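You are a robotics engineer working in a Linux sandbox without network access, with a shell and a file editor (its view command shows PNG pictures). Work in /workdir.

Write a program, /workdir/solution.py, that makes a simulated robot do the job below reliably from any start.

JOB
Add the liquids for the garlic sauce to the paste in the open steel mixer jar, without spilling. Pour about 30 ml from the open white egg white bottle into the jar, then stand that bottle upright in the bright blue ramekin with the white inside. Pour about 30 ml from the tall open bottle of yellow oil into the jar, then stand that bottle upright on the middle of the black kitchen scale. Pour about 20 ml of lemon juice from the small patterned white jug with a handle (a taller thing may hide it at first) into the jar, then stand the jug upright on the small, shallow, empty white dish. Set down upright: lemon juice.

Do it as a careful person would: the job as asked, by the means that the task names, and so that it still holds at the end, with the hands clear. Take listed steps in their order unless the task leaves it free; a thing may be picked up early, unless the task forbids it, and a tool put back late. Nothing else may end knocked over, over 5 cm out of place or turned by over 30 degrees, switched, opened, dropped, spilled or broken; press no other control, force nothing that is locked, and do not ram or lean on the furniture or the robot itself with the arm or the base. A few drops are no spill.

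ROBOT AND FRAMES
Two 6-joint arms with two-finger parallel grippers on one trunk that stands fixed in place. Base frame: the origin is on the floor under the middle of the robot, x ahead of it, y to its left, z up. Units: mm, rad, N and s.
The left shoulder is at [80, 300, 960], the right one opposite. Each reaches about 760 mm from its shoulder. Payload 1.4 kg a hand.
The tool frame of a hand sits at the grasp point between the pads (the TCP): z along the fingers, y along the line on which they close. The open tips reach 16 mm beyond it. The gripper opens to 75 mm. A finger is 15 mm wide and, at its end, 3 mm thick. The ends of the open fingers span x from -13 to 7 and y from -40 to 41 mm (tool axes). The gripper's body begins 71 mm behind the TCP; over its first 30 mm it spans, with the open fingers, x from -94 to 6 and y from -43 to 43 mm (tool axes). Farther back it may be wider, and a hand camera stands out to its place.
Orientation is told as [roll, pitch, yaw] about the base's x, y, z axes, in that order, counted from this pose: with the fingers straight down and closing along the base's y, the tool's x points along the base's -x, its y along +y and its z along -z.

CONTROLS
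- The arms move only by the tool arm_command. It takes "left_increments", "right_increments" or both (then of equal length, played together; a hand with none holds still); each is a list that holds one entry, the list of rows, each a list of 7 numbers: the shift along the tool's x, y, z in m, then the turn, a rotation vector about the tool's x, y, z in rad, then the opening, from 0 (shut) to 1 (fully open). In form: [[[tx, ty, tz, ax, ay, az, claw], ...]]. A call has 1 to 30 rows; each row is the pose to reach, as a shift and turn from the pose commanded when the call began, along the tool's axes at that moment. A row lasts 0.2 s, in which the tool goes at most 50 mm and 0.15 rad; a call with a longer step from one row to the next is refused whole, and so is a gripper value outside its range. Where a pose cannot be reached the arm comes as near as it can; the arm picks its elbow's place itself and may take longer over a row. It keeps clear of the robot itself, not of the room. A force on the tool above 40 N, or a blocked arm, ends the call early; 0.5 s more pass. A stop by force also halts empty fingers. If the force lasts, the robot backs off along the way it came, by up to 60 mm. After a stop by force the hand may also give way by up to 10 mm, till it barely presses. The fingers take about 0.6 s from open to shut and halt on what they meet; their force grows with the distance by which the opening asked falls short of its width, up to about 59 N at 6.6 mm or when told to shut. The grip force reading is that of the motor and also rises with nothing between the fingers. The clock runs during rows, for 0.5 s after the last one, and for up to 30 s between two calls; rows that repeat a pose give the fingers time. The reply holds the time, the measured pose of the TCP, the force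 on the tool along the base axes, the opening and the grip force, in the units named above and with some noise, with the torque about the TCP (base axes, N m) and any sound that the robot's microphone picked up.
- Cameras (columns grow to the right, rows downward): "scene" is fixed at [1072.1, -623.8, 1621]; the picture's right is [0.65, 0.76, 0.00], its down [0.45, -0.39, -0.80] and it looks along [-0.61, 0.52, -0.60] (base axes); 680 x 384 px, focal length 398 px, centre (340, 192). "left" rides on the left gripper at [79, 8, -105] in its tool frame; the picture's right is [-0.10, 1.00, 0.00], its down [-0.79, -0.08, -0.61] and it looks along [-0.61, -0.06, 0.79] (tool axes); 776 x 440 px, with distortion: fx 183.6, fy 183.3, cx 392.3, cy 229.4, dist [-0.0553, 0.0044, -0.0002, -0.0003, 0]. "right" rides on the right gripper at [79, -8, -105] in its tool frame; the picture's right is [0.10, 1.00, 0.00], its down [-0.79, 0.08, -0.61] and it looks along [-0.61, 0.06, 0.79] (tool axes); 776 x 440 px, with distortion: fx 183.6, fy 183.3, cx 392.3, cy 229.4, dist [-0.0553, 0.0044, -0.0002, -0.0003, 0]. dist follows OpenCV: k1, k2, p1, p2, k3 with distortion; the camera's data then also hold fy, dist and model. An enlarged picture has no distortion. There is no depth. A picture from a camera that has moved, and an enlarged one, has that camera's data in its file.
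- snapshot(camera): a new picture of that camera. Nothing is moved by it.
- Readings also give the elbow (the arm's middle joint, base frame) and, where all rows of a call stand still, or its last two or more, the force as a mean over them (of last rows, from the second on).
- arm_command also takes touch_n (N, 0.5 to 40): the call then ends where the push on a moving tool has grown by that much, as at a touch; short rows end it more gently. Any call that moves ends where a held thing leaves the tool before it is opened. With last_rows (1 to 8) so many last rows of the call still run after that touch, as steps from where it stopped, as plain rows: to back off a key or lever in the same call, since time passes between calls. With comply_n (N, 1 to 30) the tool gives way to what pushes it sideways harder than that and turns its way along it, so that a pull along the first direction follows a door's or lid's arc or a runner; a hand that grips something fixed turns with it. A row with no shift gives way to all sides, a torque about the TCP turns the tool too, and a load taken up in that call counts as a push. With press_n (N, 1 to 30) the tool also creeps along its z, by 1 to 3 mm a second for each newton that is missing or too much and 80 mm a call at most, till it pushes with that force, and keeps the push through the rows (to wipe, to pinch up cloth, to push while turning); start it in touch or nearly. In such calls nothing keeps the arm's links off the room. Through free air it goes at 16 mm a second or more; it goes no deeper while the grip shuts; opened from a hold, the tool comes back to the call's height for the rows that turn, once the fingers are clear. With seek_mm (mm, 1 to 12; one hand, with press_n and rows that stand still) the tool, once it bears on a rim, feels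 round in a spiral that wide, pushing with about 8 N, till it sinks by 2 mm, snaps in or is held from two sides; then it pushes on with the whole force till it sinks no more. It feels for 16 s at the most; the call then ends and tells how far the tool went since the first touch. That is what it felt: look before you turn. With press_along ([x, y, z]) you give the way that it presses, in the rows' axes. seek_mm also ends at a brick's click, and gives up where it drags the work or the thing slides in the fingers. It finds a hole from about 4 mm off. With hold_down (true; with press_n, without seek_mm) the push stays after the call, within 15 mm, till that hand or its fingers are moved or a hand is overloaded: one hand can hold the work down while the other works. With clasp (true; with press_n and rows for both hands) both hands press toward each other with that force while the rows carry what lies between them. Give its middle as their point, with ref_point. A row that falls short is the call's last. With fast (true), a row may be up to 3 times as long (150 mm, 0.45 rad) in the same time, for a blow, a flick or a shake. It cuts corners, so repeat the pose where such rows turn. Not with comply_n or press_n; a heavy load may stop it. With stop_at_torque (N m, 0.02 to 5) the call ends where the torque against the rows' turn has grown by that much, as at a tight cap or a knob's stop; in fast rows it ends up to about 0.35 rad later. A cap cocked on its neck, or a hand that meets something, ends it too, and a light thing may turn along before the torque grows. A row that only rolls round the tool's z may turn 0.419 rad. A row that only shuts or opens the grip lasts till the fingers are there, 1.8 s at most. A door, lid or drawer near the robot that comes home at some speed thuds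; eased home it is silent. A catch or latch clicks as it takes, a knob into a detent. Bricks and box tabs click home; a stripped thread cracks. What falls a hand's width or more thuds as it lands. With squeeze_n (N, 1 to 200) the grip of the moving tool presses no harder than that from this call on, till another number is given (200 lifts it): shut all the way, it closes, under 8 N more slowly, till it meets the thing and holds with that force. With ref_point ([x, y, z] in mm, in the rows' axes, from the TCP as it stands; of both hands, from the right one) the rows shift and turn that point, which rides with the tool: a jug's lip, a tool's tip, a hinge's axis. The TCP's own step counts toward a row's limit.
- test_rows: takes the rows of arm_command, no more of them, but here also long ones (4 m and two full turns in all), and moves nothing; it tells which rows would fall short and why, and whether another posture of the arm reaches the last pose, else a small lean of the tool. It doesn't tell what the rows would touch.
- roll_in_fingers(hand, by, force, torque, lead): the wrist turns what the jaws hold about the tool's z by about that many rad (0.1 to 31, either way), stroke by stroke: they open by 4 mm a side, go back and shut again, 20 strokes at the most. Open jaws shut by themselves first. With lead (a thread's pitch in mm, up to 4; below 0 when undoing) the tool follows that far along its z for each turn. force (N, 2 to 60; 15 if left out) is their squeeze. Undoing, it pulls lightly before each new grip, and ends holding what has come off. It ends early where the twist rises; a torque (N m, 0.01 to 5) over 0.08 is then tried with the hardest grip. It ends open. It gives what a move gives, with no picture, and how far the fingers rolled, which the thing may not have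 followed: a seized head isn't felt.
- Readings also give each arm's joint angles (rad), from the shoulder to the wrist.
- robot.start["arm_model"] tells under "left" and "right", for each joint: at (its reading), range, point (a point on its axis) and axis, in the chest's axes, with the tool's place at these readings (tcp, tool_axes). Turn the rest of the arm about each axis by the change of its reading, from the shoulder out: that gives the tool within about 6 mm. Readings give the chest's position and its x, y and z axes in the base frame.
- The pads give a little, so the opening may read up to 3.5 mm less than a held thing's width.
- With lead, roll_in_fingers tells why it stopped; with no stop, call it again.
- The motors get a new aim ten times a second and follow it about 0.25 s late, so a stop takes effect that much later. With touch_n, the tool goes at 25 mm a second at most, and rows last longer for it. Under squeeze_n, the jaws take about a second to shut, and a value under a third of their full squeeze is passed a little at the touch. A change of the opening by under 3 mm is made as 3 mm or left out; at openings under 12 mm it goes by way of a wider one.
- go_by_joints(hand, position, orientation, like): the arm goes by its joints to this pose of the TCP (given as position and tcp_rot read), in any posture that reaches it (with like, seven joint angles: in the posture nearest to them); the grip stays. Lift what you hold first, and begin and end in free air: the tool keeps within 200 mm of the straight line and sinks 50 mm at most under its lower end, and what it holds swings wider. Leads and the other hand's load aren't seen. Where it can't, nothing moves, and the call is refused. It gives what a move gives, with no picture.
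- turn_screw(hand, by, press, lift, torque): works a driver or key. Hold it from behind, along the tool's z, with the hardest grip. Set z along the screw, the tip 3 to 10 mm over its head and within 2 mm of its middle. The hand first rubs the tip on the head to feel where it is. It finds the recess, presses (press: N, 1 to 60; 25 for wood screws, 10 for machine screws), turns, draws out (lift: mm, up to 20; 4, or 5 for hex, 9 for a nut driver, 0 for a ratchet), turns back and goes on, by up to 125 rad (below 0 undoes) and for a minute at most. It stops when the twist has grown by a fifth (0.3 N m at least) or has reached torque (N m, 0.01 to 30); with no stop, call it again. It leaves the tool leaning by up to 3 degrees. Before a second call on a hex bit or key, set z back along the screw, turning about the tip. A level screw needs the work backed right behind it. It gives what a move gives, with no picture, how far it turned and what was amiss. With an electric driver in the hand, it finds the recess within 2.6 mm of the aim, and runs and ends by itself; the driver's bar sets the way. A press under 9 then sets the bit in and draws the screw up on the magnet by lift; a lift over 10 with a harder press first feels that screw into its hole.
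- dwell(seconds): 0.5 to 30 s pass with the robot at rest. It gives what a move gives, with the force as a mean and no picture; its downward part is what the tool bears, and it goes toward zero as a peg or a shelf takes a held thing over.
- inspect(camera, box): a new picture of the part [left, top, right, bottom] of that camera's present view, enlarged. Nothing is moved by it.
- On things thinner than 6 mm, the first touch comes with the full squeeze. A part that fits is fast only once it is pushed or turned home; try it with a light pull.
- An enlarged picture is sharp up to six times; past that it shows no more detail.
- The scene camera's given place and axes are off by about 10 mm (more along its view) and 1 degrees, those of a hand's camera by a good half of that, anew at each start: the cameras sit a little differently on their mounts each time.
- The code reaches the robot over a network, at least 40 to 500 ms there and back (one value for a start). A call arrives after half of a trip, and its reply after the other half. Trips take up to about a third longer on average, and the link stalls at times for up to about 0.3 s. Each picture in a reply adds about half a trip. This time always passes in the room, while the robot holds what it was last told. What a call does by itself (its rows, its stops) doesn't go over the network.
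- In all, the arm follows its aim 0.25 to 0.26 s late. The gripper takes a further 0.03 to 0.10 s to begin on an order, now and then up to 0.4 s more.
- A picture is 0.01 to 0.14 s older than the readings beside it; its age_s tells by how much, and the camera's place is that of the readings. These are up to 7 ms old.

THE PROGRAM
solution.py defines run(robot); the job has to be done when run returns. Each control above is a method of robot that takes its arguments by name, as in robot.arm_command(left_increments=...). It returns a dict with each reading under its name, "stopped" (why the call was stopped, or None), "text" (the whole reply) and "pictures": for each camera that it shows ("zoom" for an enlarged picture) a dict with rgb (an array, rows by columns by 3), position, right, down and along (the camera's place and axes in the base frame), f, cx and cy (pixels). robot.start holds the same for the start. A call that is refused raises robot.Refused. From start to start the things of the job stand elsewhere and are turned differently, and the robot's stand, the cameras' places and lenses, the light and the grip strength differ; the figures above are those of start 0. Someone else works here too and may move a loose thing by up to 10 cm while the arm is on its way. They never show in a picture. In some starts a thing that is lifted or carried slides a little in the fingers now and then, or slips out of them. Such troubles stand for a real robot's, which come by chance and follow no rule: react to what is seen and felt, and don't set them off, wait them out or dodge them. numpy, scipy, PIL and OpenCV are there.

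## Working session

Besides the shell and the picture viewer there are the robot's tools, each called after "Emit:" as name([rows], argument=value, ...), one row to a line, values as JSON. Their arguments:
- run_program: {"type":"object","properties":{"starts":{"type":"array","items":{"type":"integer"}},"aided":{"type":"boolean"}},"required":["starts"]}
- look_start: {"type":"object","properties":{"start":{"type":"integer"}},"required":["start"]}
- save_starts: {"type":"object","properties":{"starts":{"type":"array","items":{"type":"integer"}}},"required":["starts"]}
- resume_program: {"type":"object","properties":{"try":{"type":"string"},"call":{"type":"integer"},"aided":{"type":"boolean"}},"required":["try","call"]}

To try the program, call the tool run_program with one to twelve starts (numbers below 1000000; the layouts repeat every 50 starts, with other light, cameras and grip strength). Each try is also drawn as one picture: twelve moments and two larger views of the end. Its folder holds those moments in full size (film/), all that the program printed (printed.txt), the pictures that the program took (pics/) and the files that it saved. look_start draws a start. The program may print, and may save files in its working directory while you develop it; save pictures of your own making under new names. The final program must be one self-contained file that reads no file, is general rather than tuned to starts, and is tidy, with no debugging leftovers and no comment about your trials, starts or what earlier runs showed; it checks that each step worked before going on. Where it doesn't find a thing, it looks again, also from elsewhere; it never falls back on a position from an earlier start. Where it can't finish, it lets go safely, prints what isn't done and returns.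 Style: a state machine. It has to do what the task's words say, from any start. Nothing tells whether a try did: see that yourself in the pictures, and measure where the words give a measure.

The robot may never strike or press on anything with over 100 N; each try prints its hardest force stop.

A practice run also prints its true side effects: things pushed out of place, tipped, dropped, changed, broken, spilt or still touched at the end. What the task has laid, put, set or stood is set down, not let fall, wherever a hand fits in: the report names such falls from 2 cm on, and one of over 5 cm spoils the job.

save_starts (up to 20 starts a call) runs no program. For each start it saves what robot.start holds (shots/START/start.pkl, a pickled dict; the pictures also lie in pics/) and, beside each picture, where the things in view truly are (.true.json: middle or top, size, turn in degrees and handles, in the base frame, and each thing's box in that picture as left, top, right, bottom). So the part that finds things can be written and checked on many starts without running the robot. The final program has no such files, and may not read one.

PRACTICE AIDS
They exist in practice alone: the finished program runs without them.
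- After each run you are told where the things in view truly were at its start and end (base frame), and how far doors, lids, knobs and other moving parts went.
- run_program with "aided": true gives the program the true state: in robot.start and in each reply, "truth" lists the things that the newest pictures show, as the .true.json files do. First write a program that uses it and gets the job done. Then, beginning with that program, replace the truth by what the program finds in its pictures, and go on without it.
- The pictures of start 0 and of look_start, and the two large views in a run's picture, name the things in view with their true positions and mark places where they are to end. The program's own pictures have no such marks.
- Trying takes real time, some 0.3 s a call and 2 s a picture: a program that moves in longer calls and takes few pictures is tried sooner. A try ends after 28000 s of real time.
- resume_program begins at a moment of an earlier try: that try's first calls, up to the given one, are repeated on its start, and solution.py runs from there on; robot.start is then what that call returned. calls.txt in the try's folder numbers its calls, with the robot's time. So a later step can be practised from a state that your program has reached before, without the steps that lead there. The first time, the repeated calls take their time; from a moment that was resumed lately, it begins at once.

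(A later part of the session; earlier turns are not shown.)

```bash
cd /workdir && cat src/40_world.py src/50_rig.py
```

```text
# ---------------------------------------------------------------- calibration and what stands where

# An arm's errors: six joint offsets, a shift, and its camera's shift and turn on the mount.
ARM_SPREAD = np.r_[np.array([0.7, 0.5, 1.0, 2.5, 2.2, 3.5]) * DEG, [15] * 3, [5] * 3, [0.7 * DEG] * 3]
SCENE_SPREAD = np.r_[[12] * 3, [1.2 * DEG] * 3]


def joint_angles(readings, hand):
    return np.delete(readings[hand + '_joint angles'], 2)


class Calibration:
    """What the readings miss: the errors of each arm and of the scene camera."""

    def __init__(self, start):
        self.errors = {'left': np.zeros(15), 'right': np.zeros(15), 'scene': np.zeros(6)}
        self.home = {hand: joint_angles(start, hand) for hand in SIDE}
        self.mount = {hand: inv(forward(hand, self.home[hand])) @ View(start['pictures'][hand], hand, {}).told for hand in SIDE}

    def chain(self, hand, q):
        T, links = chain(hand, q + self.errors[hand][:6])
        return shift(self.errors[hand][6:9]) @ T, links + self.errors[hand][6:9]

    def tool(self, hand, q):
        return self.chain(hand, q)[0]

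    def joints(self, hand, T):
        """The readings at which the tool truly is at T, and the angle that they leave to the nearest limit."""
        q, spare = inverse(hand, shift(-self.errors[hand][6:9]) @ T)
        q = q - self.errors[hand][:6]
        return q, np.minimum(spare, np.minimum(inverse(hand, forward(hand, q))[1], room_in_range(q)))

    def camera_in_hand(self, hand):
        return nudged(self.mount[hand], self.errors[hand][9:])

    def camera(self, view):
        if view.camera == 'scene':
            return nudged(view.told, self.errors['scene'])
        return self.tool(view.camera, view.postures[view.camera][0]) @ self.camera_in_hand(view.camera)

    def arm_parts(self, hand, q, opening):
        T, links = self.chain(hand, q)
        return [apply(T, part) for part in hand_parts(hand, opening)] + link_parts(links)

    def robot_parts(self, view):
        parts = [part for hand, posture in view.postures.items() for part in self.arm_parts(hand, *posture)]
        return [part for part in parts if np.linalg.norm(part - view.eye, axis=1).min() > 25]

    def take_bearings(self, view):
        """Measure how a wide view lies to the room's lines, and where it has its own fingers."""
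        view.pose = self.camera(view)
        if view.camera != 'scene':
            q, opening = view.postures[view.camera]
            match = fit(view, finger_outline(opening), self.tool(view.camera, q), np.r_[6, 6, 6, [DEG] * 3], 14)
            view.fingers = match.local[:3, 3] if match.score > 0.55 else None
        view.screen(self.robot_parts(view))
        axes, information = level_with_room(view, (4 if view.camera == 'scene' else 11) * DEG)
        view.level = axes, weight_of(information, [0.2 * DEG] * 3)

    def adjust(self, views, things):
        """Solve for all errors and the things' places at once."""
        def misfit(x):
            self.errors = dict(left=x[:15], right=x[15:30], scene=x[30:36])
            for view in views:
                view.pose = self.camera(view)
            rows = [x[:36] / np.r_[ARM_SPREAD, ARM_SPREAD, SCENE_SPREAD]]
            rows += [(self.tool(hand, q) - forward(hand, q))[:3, 3] / 5 for hand, q in self.home.items()]
            measured = [view.level[1] @ turn_of(view.pose[:3, :3] @ view.level[0].T) for view in views if view.level]
            measured += [(inv(self.camera_in_hand(view.camera))[:3, 3] - view.fingers) / 0.8
                         for view in views if view.fingers is not None]
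            for thing, place in zip(things, x[36:].reshape(-1, 3)):
                measured += list(thing.misfit(place))
            return np.concatenate(rows + [damped(row) for row in measured])

        start = np.concatenate([*self.errors.values(), *(thing.place for thing in things)])
        scale = np.r_[ARM_SPREAD, ARM_SPREAD, SCENE_SPREAD, [10, 10, 0.1] * len(things)]
        x = least_squares(misfit, start, x_scale=scale, ftol=1e-3, max_nfev=20).x
        misfit(x)
        for thing, place in zip(things, x[36:].reshape(-1, 3)):
            thing.pose = standing(place)


def damped(error):
    """An error in standard deviations, scaled so that a gross one weighs little."""
    size = (error ** 2).sum(-1, keepdims=True) / 16 + 1e-9
    return error * np.sqrt(np.log1p(size) / size)


def standing(place):
    return pose(rot(Z, place[2]), [place[0], place[1], COUNTER])


class Thing:
    def __init__(self, name):
        self.name, self.shape = name, SHAPES[name]
        self.pose, self.matches = None, []

    @property
    def place(self):
        return np.r_[self.pose[:2, 3], azimuth(self.pose[:3, 0])]

    def parts(self):
        return [apply(self.pose, part) for part in self.shape.parts]

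    def misfit(self, place):
        errors = difference(np.array([match.pose for match in self.matches]), standing(place))
        return np.einsum('nij,nj->ni', [match.weight for match in self.matches], errors)

    def settle(self, matches):
        """Stand the thing where these matches have it."""
        self.matches = matches
        self.pose = max(matches, key=lambda match: match.score * match.seen).pose
        self.pose = standing(least_squares(lambda place: damped(self.misfit(place)).ravel(), self.place, x_scale=[10, 10, 0.1]).x)


def evidence(shape, matches):
    return sum((match.score - 0.28) * match.seen + 0.2 * min(colour_support(match.view, shape, match.pose[None, :3, 3])[0], 0)
               for match in matches)


class World:
    """The things found so far, and the means to find them."""

    def __init__(self, start):
        self.calibration = Calibration(start)
        self.things = {name: Thing(name) for name in SHAPES}

    def others(self, *but):
        return [thing for thing in self.things.values() if thing.pose is not None and thing not in but]

    def screen(self, views, thing):
        parts = [part for other in self.others(thing) for part in other.parts()]
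        for view in views:
            view.screen(parts + self.calibration.robot_parts(view))

    def candidates(self, thing, views, allowed, blur):
        spread = (ROUGHLY if blur > 1 else CLOSELY) + (0 if thing.shape.round else TURNING)
        for starts in likely_poses(views, thing.shape, allowed, blur, 5):
            matches = [fit(view, thing.shape, start, spread, turned_part=not thing.shape.round) for view, start in zip(views, starts)]
            yield [match for match in matches if match.seen > 0.25]

    def find(self, thing, views, blur=1, near=None):
        """Search the counter, or the part of it near a place, for a thing."""
        self.screen(views, thing)
        allowed = np.ones(WORKTOP.shape[:2], bool) if near is None else np.linalg.norm(WORKTOP - near, axis=2) < 135
        for other in self.others(thing):
            allowed &= np.linalg.norm(WORKTOP[..., :2] - other.pose[:2, 3], axis=2) > 0.7 * (other.shape.span + thing.shape.span)
        matches = max(self.candidates(thing, views, allowed, blur), key=lambda matches: evidence(thing.shape, matches))
        self.note('find', thing.name, evidence(thing.shape, matches), [match.score for match in matches])
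        if evidence(thing.shape, matches) < (0.55 if near is None else 0.2) or max(match.score for match in matches) < 0.42:
            return False
        thing.settle([match for match in matches if match.score > 0.33])
        return True

    def note(self, *words):
        pass

    def spot(self, thing, view, spread=NEARBY, reach=10):
        """Fit a thing in one view, close to where it is thought to be."""
        self.screen([view], thing)
        return fit(view, thing.shape, thing.pose, spread + thing.shape.turnable * TURNING, reach)

    def refine(self, thing, views):
        """Fit a found thing anew, with its turn."""
        self.screen(views, thing)
        start, shape = thing.pose, thing.shape
        if shape.turnable:
            angles = np.arange(0, 360, 6 if shape.round else 180) * DEG
            centres = {match.view: match.pose[:3, 3] for match in thing.matches}
            support = sum(turn_support(view, shape, pose(start[:3, :3], centres.get(view, start[:3, 3])), angles) for view in views)
            start = start @ pose(rot(Z, angles[np.argmax(support)]))
        matches = [fit(view, shape, start, CLOSELY + shape.turnable * TURNING, 7) for view in views]
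        matches = [match for match in matches if match.seen > 0.25 and match.score > 0.33]
        if matches:
            thing.settle(matches)


# ---------------------------------------------------------------- moving the arms and taking pictures

ROW_TIME = 0.2
JOINT_FRICTION = np.array([0.24, 0.28, 0.4, 0.42, 0.39, 0.3]) * DEG
JOINT_STIFFNESS = np.array([45, 45, 110, 10, 10, 11]) * 1000.0
COMMAND_RANGE = JOINT_RANGE + [0.012, -0.012] + np.outer(np.arange(6) == 2, [FOREARM_BEND + 0.05, 0])
BRISK, STEADY, SLOW = (200.0, 0.62), (140.0, 0.5), (50.0, 0.25)


class Stopped(Exception):
    """A move did not run to its end."""


def densely(poses):
    """A path through these poses in small steps."""
    legs = [between(A, B, 2 + int(np.abs(difference(B, A) * [1, 1, 1, 200, 200, 200]).max() / 15))
            for A, B in zip(poses, poses[1:])]
    return np.concatenate([legs[0][:1]] + [leg[1:] for leg in legs])


def timed(path, pace):
    """The poses along a path, one for each row, easing in and out."""
    steps = difference(path[1:], path[:-1])
    durations = np.maximum(*(np.linalg.norm(part, axis=1) / speed for part, speed in zip(np.hsplit(steps, 2), pace))) + 1e-6
    ends = np.cumsum(durations)
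    count = math.ceil(ends[-1] / ROW_TIME)
    count += min(count - 1, 2)
    rates = np.minimum(np.minimum(np.arange(1, count + 1), np.arange(count, 0, -1)), 3)
    times = np.cumsum(rates) / rates.sum() * ends[-1]
    k = np.minimum(np.searchsorted(ends, times), len(steps) - 1)
    return nudged(path[k], steps[k] * (1 + (times - ends[k]) / durations[k])[:, None])


class Arm:
    """One arm: its readings, what it holds, and what its soft joints need on top of a wanted posture."""

    def __init__(self, hand, calibration, readings):
        self.hand, self.calibration = hand, calibration
        self.read(readings)
        self.command, self.opening = forward(hand, self.q), FULL_OPENING
        self.last_way, self.bias = np.zeros(6), np.zeros(6)
        self.held, self.in_hand, self.weight = None, np.eye(4), 0.0

    def read(self, readings):
        self.q, self.width = joint_angles(readings, self.hand), readings[self.hand + '_gripper_width']

    @property
    def tool(self):
        return self.calibration.tool(self.hand, self.q)

    def joints(self, T):
        return self.calibration.joints(self.hand, T)

    def parts(self):
        return self.calibration.arm_parts(self.hand, self.q, self.width)

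    def sag(self, q):
        """How far each joint gives under one newton at the middle of the held thing."""
        middle = apply(self.in_hand, [0, 0, 0.38 * self.held.shape.height]) if self.held else np.zeros(3)
        height = apply(forward(self.hand, q[..., None, :] + 1e-3 * np.r_[np.zeros((1, 6)), np.eye(6)]), middle)[..., 2]
        return (height[..., 1:] - height[..., :1]) / 1e-3 / JOINT_STIFFNESS

    def commands(self, poses, weight):
        """The poses to command so that the tool goes through the given ones, its load changing to weight at the start."""
        q = self.joints(densely([self.tool, *poses]))[0]
        ways = [self.last_way]
        for step in np.diff(q, axis=0):
            ways.append(np.clip(ways[-1] + step / (0.1 * DEG), -1, 1))
        self.last_way, self.weight = ways[-1], weight
        wanted = np.clip(q + JOINT_FRICTION * ways + weight * self.sag(q) + self.bias, *COMMAND_RANGE.T)
        return np.concatenate([self.command[None], forward(self.hand, wanted)])

    def swing_to(self, q):
        """The poses on the way to a posture if each joint turns evenly."""
        return list(self.calibration.tool(self.hand, np.linspace(self.q, q, 12)[1:]))

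    def learn(self):
        """Put down what the joints lack of their command to the load first, and the rest to a bias."""
        lack = inverse(self.hand, self.command)[0] - self.q - JOINT_FRICTION * self.last_way
        sag = self.sag(self.q)
        if self.weight > 0:
            self.weight = max(0.1, lack @ sag / (sag @ sag))
        self.bias = lack - self.weight * sag


class Rig:
    """The robot: moves, grips and pictures."""

    def __init__(self, robot):
        self.robot, self.time = robot, robot.start['t']
        self.began = self.pause = 0.0
        self.world = World(robot.start)
        self.arms = {hand: Arm(hand, self.world.calibration, robot.start) for hand in SIDE}

    def other(self, arm):
        return next(other for other in self.arms.values() if other is not arm)

    def play(self, rows):
        """Command a list of poses for each of one or both arms."""
        length = max(map(len, rows.values()))
        for first in range(0, length, 30):
            call = {}
            for arm, poses in rows.items():
                poses = poses[np.minimum(np.arange(first, min(first + 30, length)), len(poses) - 1)]
                steps = inv(arm.command) @ poses
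                claw = np.full(len(poses), arm.opening / FULL_OPENING)
                call[arm.hand + '_increments'] = [np.c_[steps[:, :3, 3] / 1000, turn_of(steps[:, :3, :3]), claw].tolist()]
                arm.command = poses[-1]
            before, duration = self.time, ROW_TIME * len(poses) + 0.5
            self.take(self.robot.arm_command(**call), rows)
            self.began, self.pause = self.time - duration, self.time - duration - before

    def take(self, reply, moved):
        self.time = reply['t']
        for arm in self.arms.values():
            arm.read(reply)
            if arm.held:
                arm.held.pose = arm.tool @ arm.in_hand
        short = [arm for arm in self.arms.values() if arm.hand + ' hand out of reach' in reply['text']]
        for arm in short:
            arm.command = forward(arm.hand, arm.q + arm.weight * arm.sag(arm.q))
        if reply['stopped']:
            for arm in moved:
                arm.command = forward(arm.hand, arm.q)
            raise Stopped(reply['stopped'])

    def move(self, arm, poses, pace=STEADY, weight=None):
        self.move_all({arm: poses}, pace, weight)

    def move_all(self, paths, pace=BRISK, weight=None):
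        self.play({arm: timed(arm.commands(poses, arm.weight if weight is None else weight), pace) for arm, poses in paths.items()})
        for arm in paths:
            arm.learn()

    def settle(self, arm, T, within=2.0):
        for _ in range(3):
            if np.linalg.norm(difference(arm.tool, T) * [1, 1, 1, 120, 120, 120]) < within:
                break
            self.move(arm, [T], SLOW)

    def grip(self, arm, opening):
        arm.opening = opening
        self.play({arm: np.array([arm.command] * 4)})

    def view(self, picture, camera):
        view = View(picture, camera, {hand: (arm.q, arm.width) for hand, arm in self.arms.items()})
        view.pose = self.world.calibration.camera(view)
        return view

    def picture(self, camera):
        return self.view(self.robot.snapshot(camera=camera)['pictures'][camera], camera)

    def enlarged(self, wide, pixels):
        """A new, enlarged picture of the part of a wide view that has these pixels."""
        low = np.clip(pixels.min(0), 0, wide.size - 20)
        high = np.clip(pixels.max(0), low + 19, wide.size - 1)
        reply = self.robot.inspect(camera=wide.camera, box=[*map(float, low), *map(float, high)])
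        return self.view(reply['pictures']['zoom'], wide.camera)
```

```bash
cd /workdir && cat src/60_plan.py src/70_pour.py
```

```text
# ---------------------------------------------------------------- planning

AMPLE = 35.0
STANDOFF = 85.0
OVERSHOOT = 26.0    # how far the open fingers go past the jug to turn its handle away


@dataclass
class Liquid:
    """How much is wanted of a liquid, and how it runs. Amounts are in ml."""

    dose: float
    filling: float      # roughly, in its vessel
    head: float         # what stands over the lip when 1 ml/s runs
    power: float        # how steeply the flow grows with that
    delay: float        # seconds till the stream answers a tilt
    shown: float        # the share of the flow that its pictures show
    pouring_head: float
    contrast: float
    smear: float


@dataclass
class Vessel:
    """How a vessel is gripped and poured, and where it ends. Angles are in degrees."""

    label: str
    goal: str
    weight: float       # roughly, in N
    grips: tuple        # height of the grip and dip of the fingers, the best first
    ahead: float        # how far its axis stands beyond the grasp point
    lip: tuple          # radius and height of its rim
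    lead: float         # how far the lip goes past the jar's middle
    asides: tuple       # angles between the fingers and the way it tips, the best first
    dry_tilt: float     # up to here nothing runs out
    steepest: float
    wall: float
    liquid: Liquid


VESSELS = {
    'egg': Vessel('egg white bottle', 'ramekin', 1.8, ((79, 20), (84, 15), (73, 25), (70, 31), (70, 38)), 3,
                  (13, 138), -12, (70, 60, 80, 50, 90), 52, 96, 1.5, Liquid(30, 170, 1.6, 1.1, 0.2, 0.8, 7, 0.06, 2.5)),
    'oil': Vessel('oil bottle', 'scale', 2.6, ((92, 16), (88, 23), (98, 10), (80, 31), (72, 39)), 0,
                  (12, 218), -12, (80, 70, 90, 60), 60, 96, 1.5, Liquid(30, 215, 7, 1.8, 0.3, 1.0, 13, 0.14, 0.4)),
    'jug': Vessel('lemon juice jug', 'dish', 1.5, ((65, 23), (64, 28), (67, 20), (64, 35), (64, 43)), 5,
                  (23, 80), 6, (45, 53, 61, 69, 77, 85), 44, 86, 2.5, Liquid(20, 70, 1.5, 1.5, 0.15, 1.0, 5, 0.22, 0.4)),
}
# Where a vessel's foot rests on each of the goals, in the goal's frame.
SEATS = {'ramekin': (0, 0, 6), 'scale': (15, 0, 18), 'dish': (0, 0, 6)}


def raised(T, height):
    return shift(0, 0, height) @ T


def drawn_back(T, distance):
    return T @ shift(0, 0, -distance)


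def inward(arm, T):
    return unit((arm_base(arm.hand) - T[:3, 3]) * [1, 1, 0])


def lift_off(arm, T):
    return [raised(T, 10), shift(35 * Z + 10 * inward(arm, T)) @ T]


class Space:
    """Tells how much room an arm has, with a given thing in its hand, among the things and the other arm."""

    def __init__(self, rig, arm, but=(), held=None, in_hand=None, opening=FULL_OPENING, also=()):
        self.arm, self.held, self.in_hand, self.opening = arm, held, in_hand, opening
        stands = [arm_base(hand) + circle(55, z) for hand in SIDE for z in range(-100, 51, 15)]
        parts = [part for thing in rig.world.others(held, *but) for part in thing.parts()]
        self.obstacles = cKDTree(np.vstack([*stands, *parts, *rig.other(arm).parts(), *also]))
        self.hand = np.vstack(hand_parts(arm.hand, opening))
        self.load = apply(in_hand, np.vstack(held.shape.parts)[::2]) if held else np.zeros((0, 3))

    def distance(self, points):
        return self.obstacles.query(points, distance_upper_bound=AMPLE + 45)[0].min(-1)

    def room(self, poses):
        """The least gap at each pose, up to AMPLE; below 0 where the arm can't take the pose."""
        q, spare = self.arm.joints(poses)
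        if spare.min() < -0.03:
            return np.minimum(spare * 100, -1)
        links = self.arm.calibration.chain(self.arm.hand, q)[1]
        forearm = np.linspace(links[:, 1], links[:, 2], 8, axis=1)
        hand = apply(poses, self.hand)
        gaps = [self.distance(np.concatenate([hand, apply(poses, self.load)], 1)), hand[..., 2].min(1) - COUNTER + 12,
                self.distance(np.concatenate([forearm, links[:, 3:]], 1)) - 38, 16 + spare * 200]
        return np.minimum(np.min(gaps, 0), AMPLE)

    def room_along(self, poses):
        return self.room(densely(poses)).min()

    def route(self, start, goal):
        """The poses to go through: straight if there is room, else rising and drawing in on the way."""
        def aside(T, rise, draw):
            return shift(Z * max(0, rise - T[2, 3]) + draw * inward(self.arm, T)) @ T

        ends = self.room(np.array([start, goal]))
        options = [] if self.held else [[start, *self.arm.swing_to(self.arm.joints(goal)[0])]]
        for rise in 0, *np.arange(min(start[2, 3], goal[2, 3]) + 50, 1330, 50):
            for draw_start, draw_goal in (0, 0), (90, 0), (0, 90), (90, 90):
                options.append([start, aside(start, rise, 0), aside(start, rise, draw_start),
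                                aside(goal, rise, draw_goal), aside(goal, rise, 0), goal])
                options.append([start, aside(start, rise, draw_start), aside(goal, rise, draw_goal), goal])
        options.sort(key=lambda poses: np.linalg.norm(np.diff(np.array(poses)[:, :3, 3], axis=0), axis=1).sum())
        best = -np.inf, None
        for poses in options:
            path = densely(poses)
            apart = [np.linalg.norm(path[:, :3, 3] - T[:3, 3], axis=1) for T in (start, goal)]
            wanted = np.minimum(np.minimum(*(room - 3 + 0.08 * far for room, far in zip(ends, apart))), 25)
            room = self.room(path)
            if (room >= wanted).all() and room.min() > 0:
                return poses[1:]
            best = max(best, (room.min() + 0.1 * (room - wanted).min(), poses), key=lambda pair: pair[0])
        return best[1][1:] if best[0] > 9 else None


class Pour:
    """One way to tip a held vessel over the jar: toward a bearing, over the place of its rim that lies at spin."""

    def __init__(self, space, jar, bearing, spin, nearer, gap):
        self.space, self.jar, self.vessel = space, jar, VESSELS[space.held.name]
        self.bearing, self.spin, self.nearer, self.gap = bearing, spin, nearer, gap
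        self.lip = polar(self.vessel.lip[0], spin, self.vessel.lip[1])

    def tools(self, tilts):
        """The tool's poses at these tilts: the lip comes over the jar before anything can run, as low as clears its rim."""
        space, rim, tilts = self.space, self.jar.pose[:3, 3] + Z * self.jar.shape.height, np.asarray(tilts, float)
        short = self.nearer + 130 * np.maximum(1 - tilts / self.vessel.dry_tilt, 0)
        lip = rim + polar(self.vessel.lead, self.bearing) + short[:, None] * inward(space.arm, self.jar.pose)
        axes = rot(Z, self.bearing) @ rot(Y, tilts * DEG) @ rot(Z, -self.spin)
        T = pose(axes, lip - axes @ self.lip) @ inv(space.in_hand)
        points = apply(T, np.vstack([space.hand, space.load])) - rim
        beyond = np.clip(np.hypot(points[..., 0], points[..., 1]) - self.jar.shape.radius - 18, 0, 70)
        T[:, 2, 3] += (self.gap - points[..., 2] - beyond).max(1)
        return T

    def tool(self, tilt):
        return self.tools([tilt])[0]

    def stream_gap(self, hand):
        """How far the falling liquid passes from a tree of points on the hand."""
        fall = np.arange(0, 120, 3.0)[:, None]
        axes = rot(Y, np.linspace(self.vessel.steepest - 24, self.vessel.steepest - 6, 3) * DEG) @ rot(Z, -self.spin)
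        stream = np.vstack([throw * np.sqrt(fall) * X - fall * Z for throw in (0, 2.5)]) @ axes + self.lip
        return hand.query(apply(self.space.in_hand, stream.reshape(-1, 3)))[0].min()

    def parts(self, tilt):
        """Points on the arm and the vessel at this tilt."""
        arm, T = self.space.arm, self.tool(tilt)
        vessel = [apply(T @ self.space.in_hand, part) for part in self.space.held.shape.parts]
        return arm.calibration.arm_parts(arm.hand, arm.joints(T)[0], 60) + vessel

    def lip_at(self, T):
        return apply(T @ self.space.in_hand, self.lip)


def looking_from(arm, eye, target):
    """The tool's pose at which its camera is at eye and has the target in the clear, under the fingers."""
    sight = unit(target - eye)
    axes = heading(azimuth(sight), math.asin(-sight[2]) + 3 * DEG)
    return pose(axes, eye - axes @ arm.calibration.mount[arm.hand][:3, 3])


def watching_pose(rig, arm, pour):
    """Where the free hand sees most of the stream without being in the way."""
    tilts = np.linspace(0, pour.vessel.steepest, 4)
    tilts = np.insert(tilts, 3, pour.vessel.steepest - 14)
    space = Space(rig, arm, also=[part for tilt in tilts for part in pour.parts(tilt)])
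    stream = pour.lip_at(pour.tool(tilts[3])) - np.arange(12, 130, 8)[:, None] * Z
    in_the_way = cKDTree(np.vstack(pour.parts(tilts[3]) + [part for thing in rig.world.others(pour.space.held) for part in thing.parts()]))
    homeward = azimuth(arm_base(arm.hand) - stream[0])
    best = -np.inf, None
    for swing, rise, distance in itertools.product(np.arange(-50, 51, 10) * DEG, np.array([18, 26, 34]) * DEG, (300, 360, 420)):
        eye = stream[5] + distance * polar(math.cos(rise), homeward + swing, math.sin(rise))
        T = looking_from(arm, eye, stream[5])
        sight_lines = stream[:, None] + unit(eye - stream)[:, None] * np.arange(8, 260, 6)[:, None]
        seen = (in_the_way.query(sight_lines, distance_upper_bound=9)[0].min(1) > 8).mean()
        best = max(best, (space.room(T[None])[0] + 30 * seen - 0.02 * distance - 4 * abs(swing), T), key=lambda pair: pair[0])
    return best[1]


def handle_bearing(thing):
    return azimuth(-thing.pose[:3, 0])


def best_pour(space, jar):
    """The best way to pour and its merit."""
    vessel, hand = VESSELS[space.held.name], space.arm.hand
    tilts = np.r_[0, vessel.dry_tilt / 2, np.linspace(vessel.dry_tilt, vessel.steepest, 5)]
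    fingers = cKDTree(np.vstack(hand_parts(hand, space.opening, 4)))
    ahead = azimuth(inv(space.in_hand)[:3, 2])
    outward = azimuth(jar.pose[:3, 3] - arm_base(hand))
    options = []
    for side, aside in itertools.product((1, -1), vessel.asides):
        spin = ahead + side * aside * DEG
        if not space.held.shape.tubes or abs(wrap(spin - math.pi)) > 50 * DEG:
            wetting = 0.6 * max(0, 18 - Pour(space, jar, 0, spin, 0, 0).stream_gap(fingers)) + 0.2 * abs(aside - vessel.asides[0])
            for swing, nearer, gap in itertools.product(np.arange(-45, 46, 15) * DEG, (0, 15, 26, 36), (20, 15, 45)):
                cost = wetting + 4 * abs(swing) + 2 * (side * SIDE[hand] > 0) + 0.003 * nearer ** 2 + 0.2 * max(gap - 20, 0)
                options.append((cost, Pour(space, jar, outward + side * (math.pi / 2 + swing), spin, nearer, gap)))
    best = -np.inf, None
    for cost, pour in sorted(options, key=lambda option: option[0]):
        if 20 - cost > best[0] and space.arm.joints(pour.tool(vessel.dry_tilt))[1] > 0:
            poses = pour.tools(tilts)
            room, load = space.room(poses).min(), apply(poses, space.load) - jar.pose[:3, 3]
            behind = np.max(load[..., 0] - 60, where=load[..., 2] < jar.shape.height + 45, initial=0)
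            best = max(best, (min(room, 20) - cost - 0.08 * behind - 30 * (room < 8), pour), key=lambda pair: pair[0])
    return best


def seat_of(goal):
    return apply(goal.pose, SEATS[goal.name])


def best_placing(rig, arm, thing, in_hand, goal):
    """The best pose of the vessel on its goal and its merit."""
    carrying = Space(rig, arm, (goal,), thing, in_hand, 60)
    leaving = Space(rig, arm, (thing, goal))
    seat = seat_of(goal)
    outward = azimuth(seat - arm_base(arm.hand))
    best = -np.inf, None
    for swing in sorted(np.arange(-80, 81, 10) * DEG, key=abs):
        if AMPLE - 8 * abs(swing) > best[0]:
            stand = pose(rot(Z, outward + swing - azimuth(inv(in_hand)[:3, 2])), seat)
            T = stand @ inv(in_hand)
            room = min(carrying.room_along([raised(T, 80), T]), leaving.room_along([T, drawn_back(T, 65)]))
            best = max(best, (room - 8 * abs(swing), stand), key=lambda pair: pair[0])
    return best


def pushed_handle(thing, bearing, overshoot):
    """The jug's pose once the open fingers have gone this far past it, and by what angle they have turned its handle."""
    off = wrap(handle_bearing(thing) - bearing)
    push = abs(off) - (58 - 0.6 * overshoot) * DEG
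    if not thing.shape.tubes or push < 0 or abs(off) > 160 * DEG:
        return thing.pose, 0.0
    return shift(polar(7 * push, bearing)) @ thing.pose @ pose(rot(Z, -np.sign(off) * push)), push


def best_grip(rig, arm, thing, errand):
    """The best grip for what is left of the errand with a vessel, as (merit, bearing, height, dip)."""
    vessel, things = VESSELS[thing.name], rig.world.things
    space = Space(rig, arm, (thing,))
    outward = azimuth(thing.pose[:3, 3] - arm_base(arm.hand))
    options = []
    for rank, (height, dip) in enumerate(vessel.grips):
        for swing in np.arange(-70, 71, 5) * DEG:
            T = grip_pose(thing, outward + swing, height, dip)
            turned, push = pushed_handle(thing, outward + swing, OVERSHOOT / 2)
            path = [drawn_back(T, STANDOFF), T, shift(turned[:3, 3] - thing.pose[:3, 3]) @ T, *lift_off(arm, T)]
            room = min(space.room_along(path), 24)
            cost = 6 * abs(swing) + 9 * push + 50 * (push > 75 * DEG) + 30 * (room < 6)
            options.append((room - cost, rank, (outward + swing, height, dip), inv(T) @ pose(turned[:3, :3], thing.pose[:3, 3])))
    best = -np.inf, 0.0, 0.0, 0.0
    for rank in range(len(vessel.grips)):
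        merit, _, grip, in_hand = max((option for option in options if option[1] == rank), key=lambda option: option[0])
        if merit - rank > best[0]:
            carrying = Space(rig, arm, (), thing, in_hand, 2 * thing.shape.radius_at(grip[1]))
            pouring = best_pour(carrying, things['jar'])[0] if 'pour' in errand else 20
            placing = best_placing(rig, arm, thing, in_hand, things[vessel.goal])[0]
            best = max(best, (merit - rank + pouring - 20 + min(placing - 20, 0), *grip))
    return best


def grip_pose(thing, bearing, height, dip):
    return pose(heading(bearing, dip * DEG), thing.pose[:3, 3] + polar(-VESSELS[thing.name].ahead, bearing, height))


# ---------------------------------------------------------------- measuring the dose

PITCH = 0.3     # mm for each pixel of the gauge
GRAVITY = 9810.0


class Gauge:
    """Measures the stream in enlarged pictures of the jar's mouth, against pictures taken before it ran."""

    def __init__(self, view, jar, lip, liquid):
        self.liquid = liquid
        self.view, self.lip, self.side = view, lip, unit(np.cross(lip - view.eye, Z))
        rim = jar[:3, 3] + Z * SHAPES['jar'].height
        mouth, edge = (self.on_plane(rim + circle(radius, 0)) for radius in (62, 82))
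        self.falls = np.arange(edge[:, 1].min(), edge[:, 1].max(), PITCH)
        self.corner = np.array([-120 * PITCH, self.falls[0]])
        self.cells = np.dstack(np.meshgrid(np.arange(240.0), np.arange(len(self.falls))))
        points = lip + (self.corner[0] + PITCH * self.cells[..., :1]) * self.side - self.falls[:, None, None] * Z
        self.pixels = view.pixels(points).astype(np.float32)
        self.free = ((self.pixels > 12) & (self.pixels < view.size - 13)).all(-1)
        self.mouth = self.covered([mouth], 0) & (np.abs(self.cells[..., 0] - 120) < 80)
        self.drift = np.zeros(2)
        self.dry = self.latest = remap(view.tones, self.pixels)

    def on_plane(self, points):
        """Where points show on the upright plane through the lip, as (to the side, down)."""
        normal, rays = np.cross(self.side, Z), points - self.view.eye
        met = self.view.eye - self.lip + rays * ((self.lip - self.view.eye) @ normal / (rays @ normal))[:, None]
        return np.c_[met @ self.side, -met[:, 2]]

    def covered(self, outlines, margin):
        mask = np.zeros(self.cells.shape[:2], np.uint8)
        for outline in outlines:
            hull = cv2.convexHull(np.clip((outline - self.corner) / PITCH, -5000, 5000).astype(np.int32))
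            cv2.fillConvexPoly(mask, hull, 1)
            cv2.polylines(mask, [hull], True, 1, 1 + int(2 * margin / PITCH))
        return mask > 0

    def align(self, view):
        """Lay a picture over the dry one, as the watching hand creeps. Tells how well the two agree."""
        def detail(tones):
            return blurred(tones[..., 0], 2) - cv2.blur(tones[..., 0], (41, 41))

        dry = detail(self.dry)
        slopes = np.dstack(np.gradient(dry)[::-1])[self.free]
        for _ in range(5):
            self.latest = remap(view.tones, remap(self.pixels, self.cells + self.drift))
            error = (detail(self.latest) - dry)[self.free]
            weighted = slopes.T / (1 + (error / 0.03) ** 2)
            self.drift -= np.linalg.solve(weighted @ slopes + 1e-4 * np.eye(2), weighted @ error)
        return 1 - np.median(np.abs(error)) / np.median(np.abs(dry[self.free]))

    def flow(self, view, lip, parts):
        """The flow in ml/s, or None if the jar no longer looks as it did. parts: what stands in the view."""
        self.free &= ~self.covered([self.on_plane(part) for part in parts], 9)
        clear = self.free & self.mouth
        rows = clear[:, 90:150].all(1)
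        if rows.sum() < 30 or self.align(view) < 0.3:
            return None
        change = cv2.GaussianBlur(self.latest - self.dry, (0, 0), 0.6, sigmaY=self.liquid.smear / PITCH)
        broad = cv2.medianBlur(np.clip(128.5 + 120 * change, 0, 255).astype(np.uint8), 35)
        size = np.linalg.norm((change - (broad - np.float32(128)) / 120) * np.float32([1, 0.5, 0.5]), axis=2)
        peak = cv2.dilate(size, np.ones((5, 21), np.uint8))
        wet = (size > 0.35 * peak) & (peak > max(self.liquid.contrast, 6 * np.median(size[clear]))) & clear
        wet = cv2.morphologyEx(wet.astype(np.uint8), cv2.MORPH_CLOSE, np.ones((1, 7), np.uint8))
        count = np.cumsum(wet, 1, dtype=int)
        into_run = count - np.maximum.accumulate(count * (1 - wet), 1)
        sections = math.pi / 4 * PITCH ** 2 * ((2 * into_run - 1) * wet).sum(1)
        self.wet, self.size, self.rows = wet, size, rows
        flows = (sections * np.sqrt(2 * GRAVITY * np.maximum(self.falls + lip[2] - self.lip[2] + 5, 5)))[rows] / 1000
        return float(np.median(flows) if self.liquid.smear > 1 else np.mean(flows))

    def take_as_dry(self):
        self.dry = (self.dry + self.latest) / 2


def capacity(shape, vessel, tilts):
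    """How many ml a vessel keeps at these tilts."""
    z = np.arange(3, shape.height, 0.5)
    radius = shape.radius_at(z) - vessel.wall
    edge = np.clip((vessel.lip[0] - 2.5 - np.outer(1 / np.tan(tilts * DEG), shape.height - z)) / radius, -1, 1)
    return (radius ** 2 * (np.arccos(edge) - edge * np.sqrt(1 - edge ** 2))).sum(1) * 0.5 / 1000


class Dose:
    """Reckons what has run out, weighing guesses at the filling, at the liquid's speed and at the gauge's scale."""

    def __init__(self, shape, vessel, time, tilt):
        self.liquid, self.time = vessel.liquid, time
        self.tilts = np.arange(100, 30, -0.25)
        self.keeps = capacity(shape, vessel, self.tilts)
        filling, speed, scale = np.ix_(np.linspace(-3.5, 3.5, 700), np.linspace(-2, 2, 7), np.linspace(-2, 2, 9))
        self.filling = self.liquid.filling * (1 + 0.2 * filling)
        self.speed, self.scale = np.exp(0.3 * speed), self.liquid.shown * np.exp(0.15 * scale)
        self.belief = -0.5 * (filling ** 2 + speed ** 2 + scale ** 2)
        self.poured = self.flow = 0 * self.filling * self.speed
        self.history = [(time, tilt)]

    def run_until(self, time):
        times = np.linspace(self.time, time, 2 + int((time - self.time) / 0.1))
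        for tilt in np.interp(times[1:] - self.liquid.delay, *np.array(self.history).T):
            over = np.maximum(self.filling - self.poured - np.interp(-tilt, -self.tilts, self.keeps), 0)
            self.flow = np.minimum(self.speed * (over / self.liquid.head) ** self.liquid.power, 4 * over)
            self.poured = self.poured + self.flow * (times[1] - times[0])
        self.time = time

    def see(self, flow):
        error = (math.sqrt(flow) - np.sqrt(self.scale * self.flow)) / (0.25 + 0.1 * math.sqrt(flow))
        self.belief = self.belief - 3 * np.log1p(error ** 2 / 5)

    def weights(self):
        weights = np.exp(self.belief - self.belief.max()).sum(2, keepdims=True)
        return weights / weights.sum()

    def mean(self, values):
        return float((self.weights() * values).sum())

    def tilt_for(self, over):
        """The tilt at which this many ml stand over the lip, if the vessel is as full as it well may be."""
        left = (self.filling - self.poured).ravel()
        order = np.argsort(left)
        most = np.interp(0.85, np.cumsum(self.weights().ravel()[order]), left[order])
        return np.interp(most - over, self.keeps, self.tilts)
```

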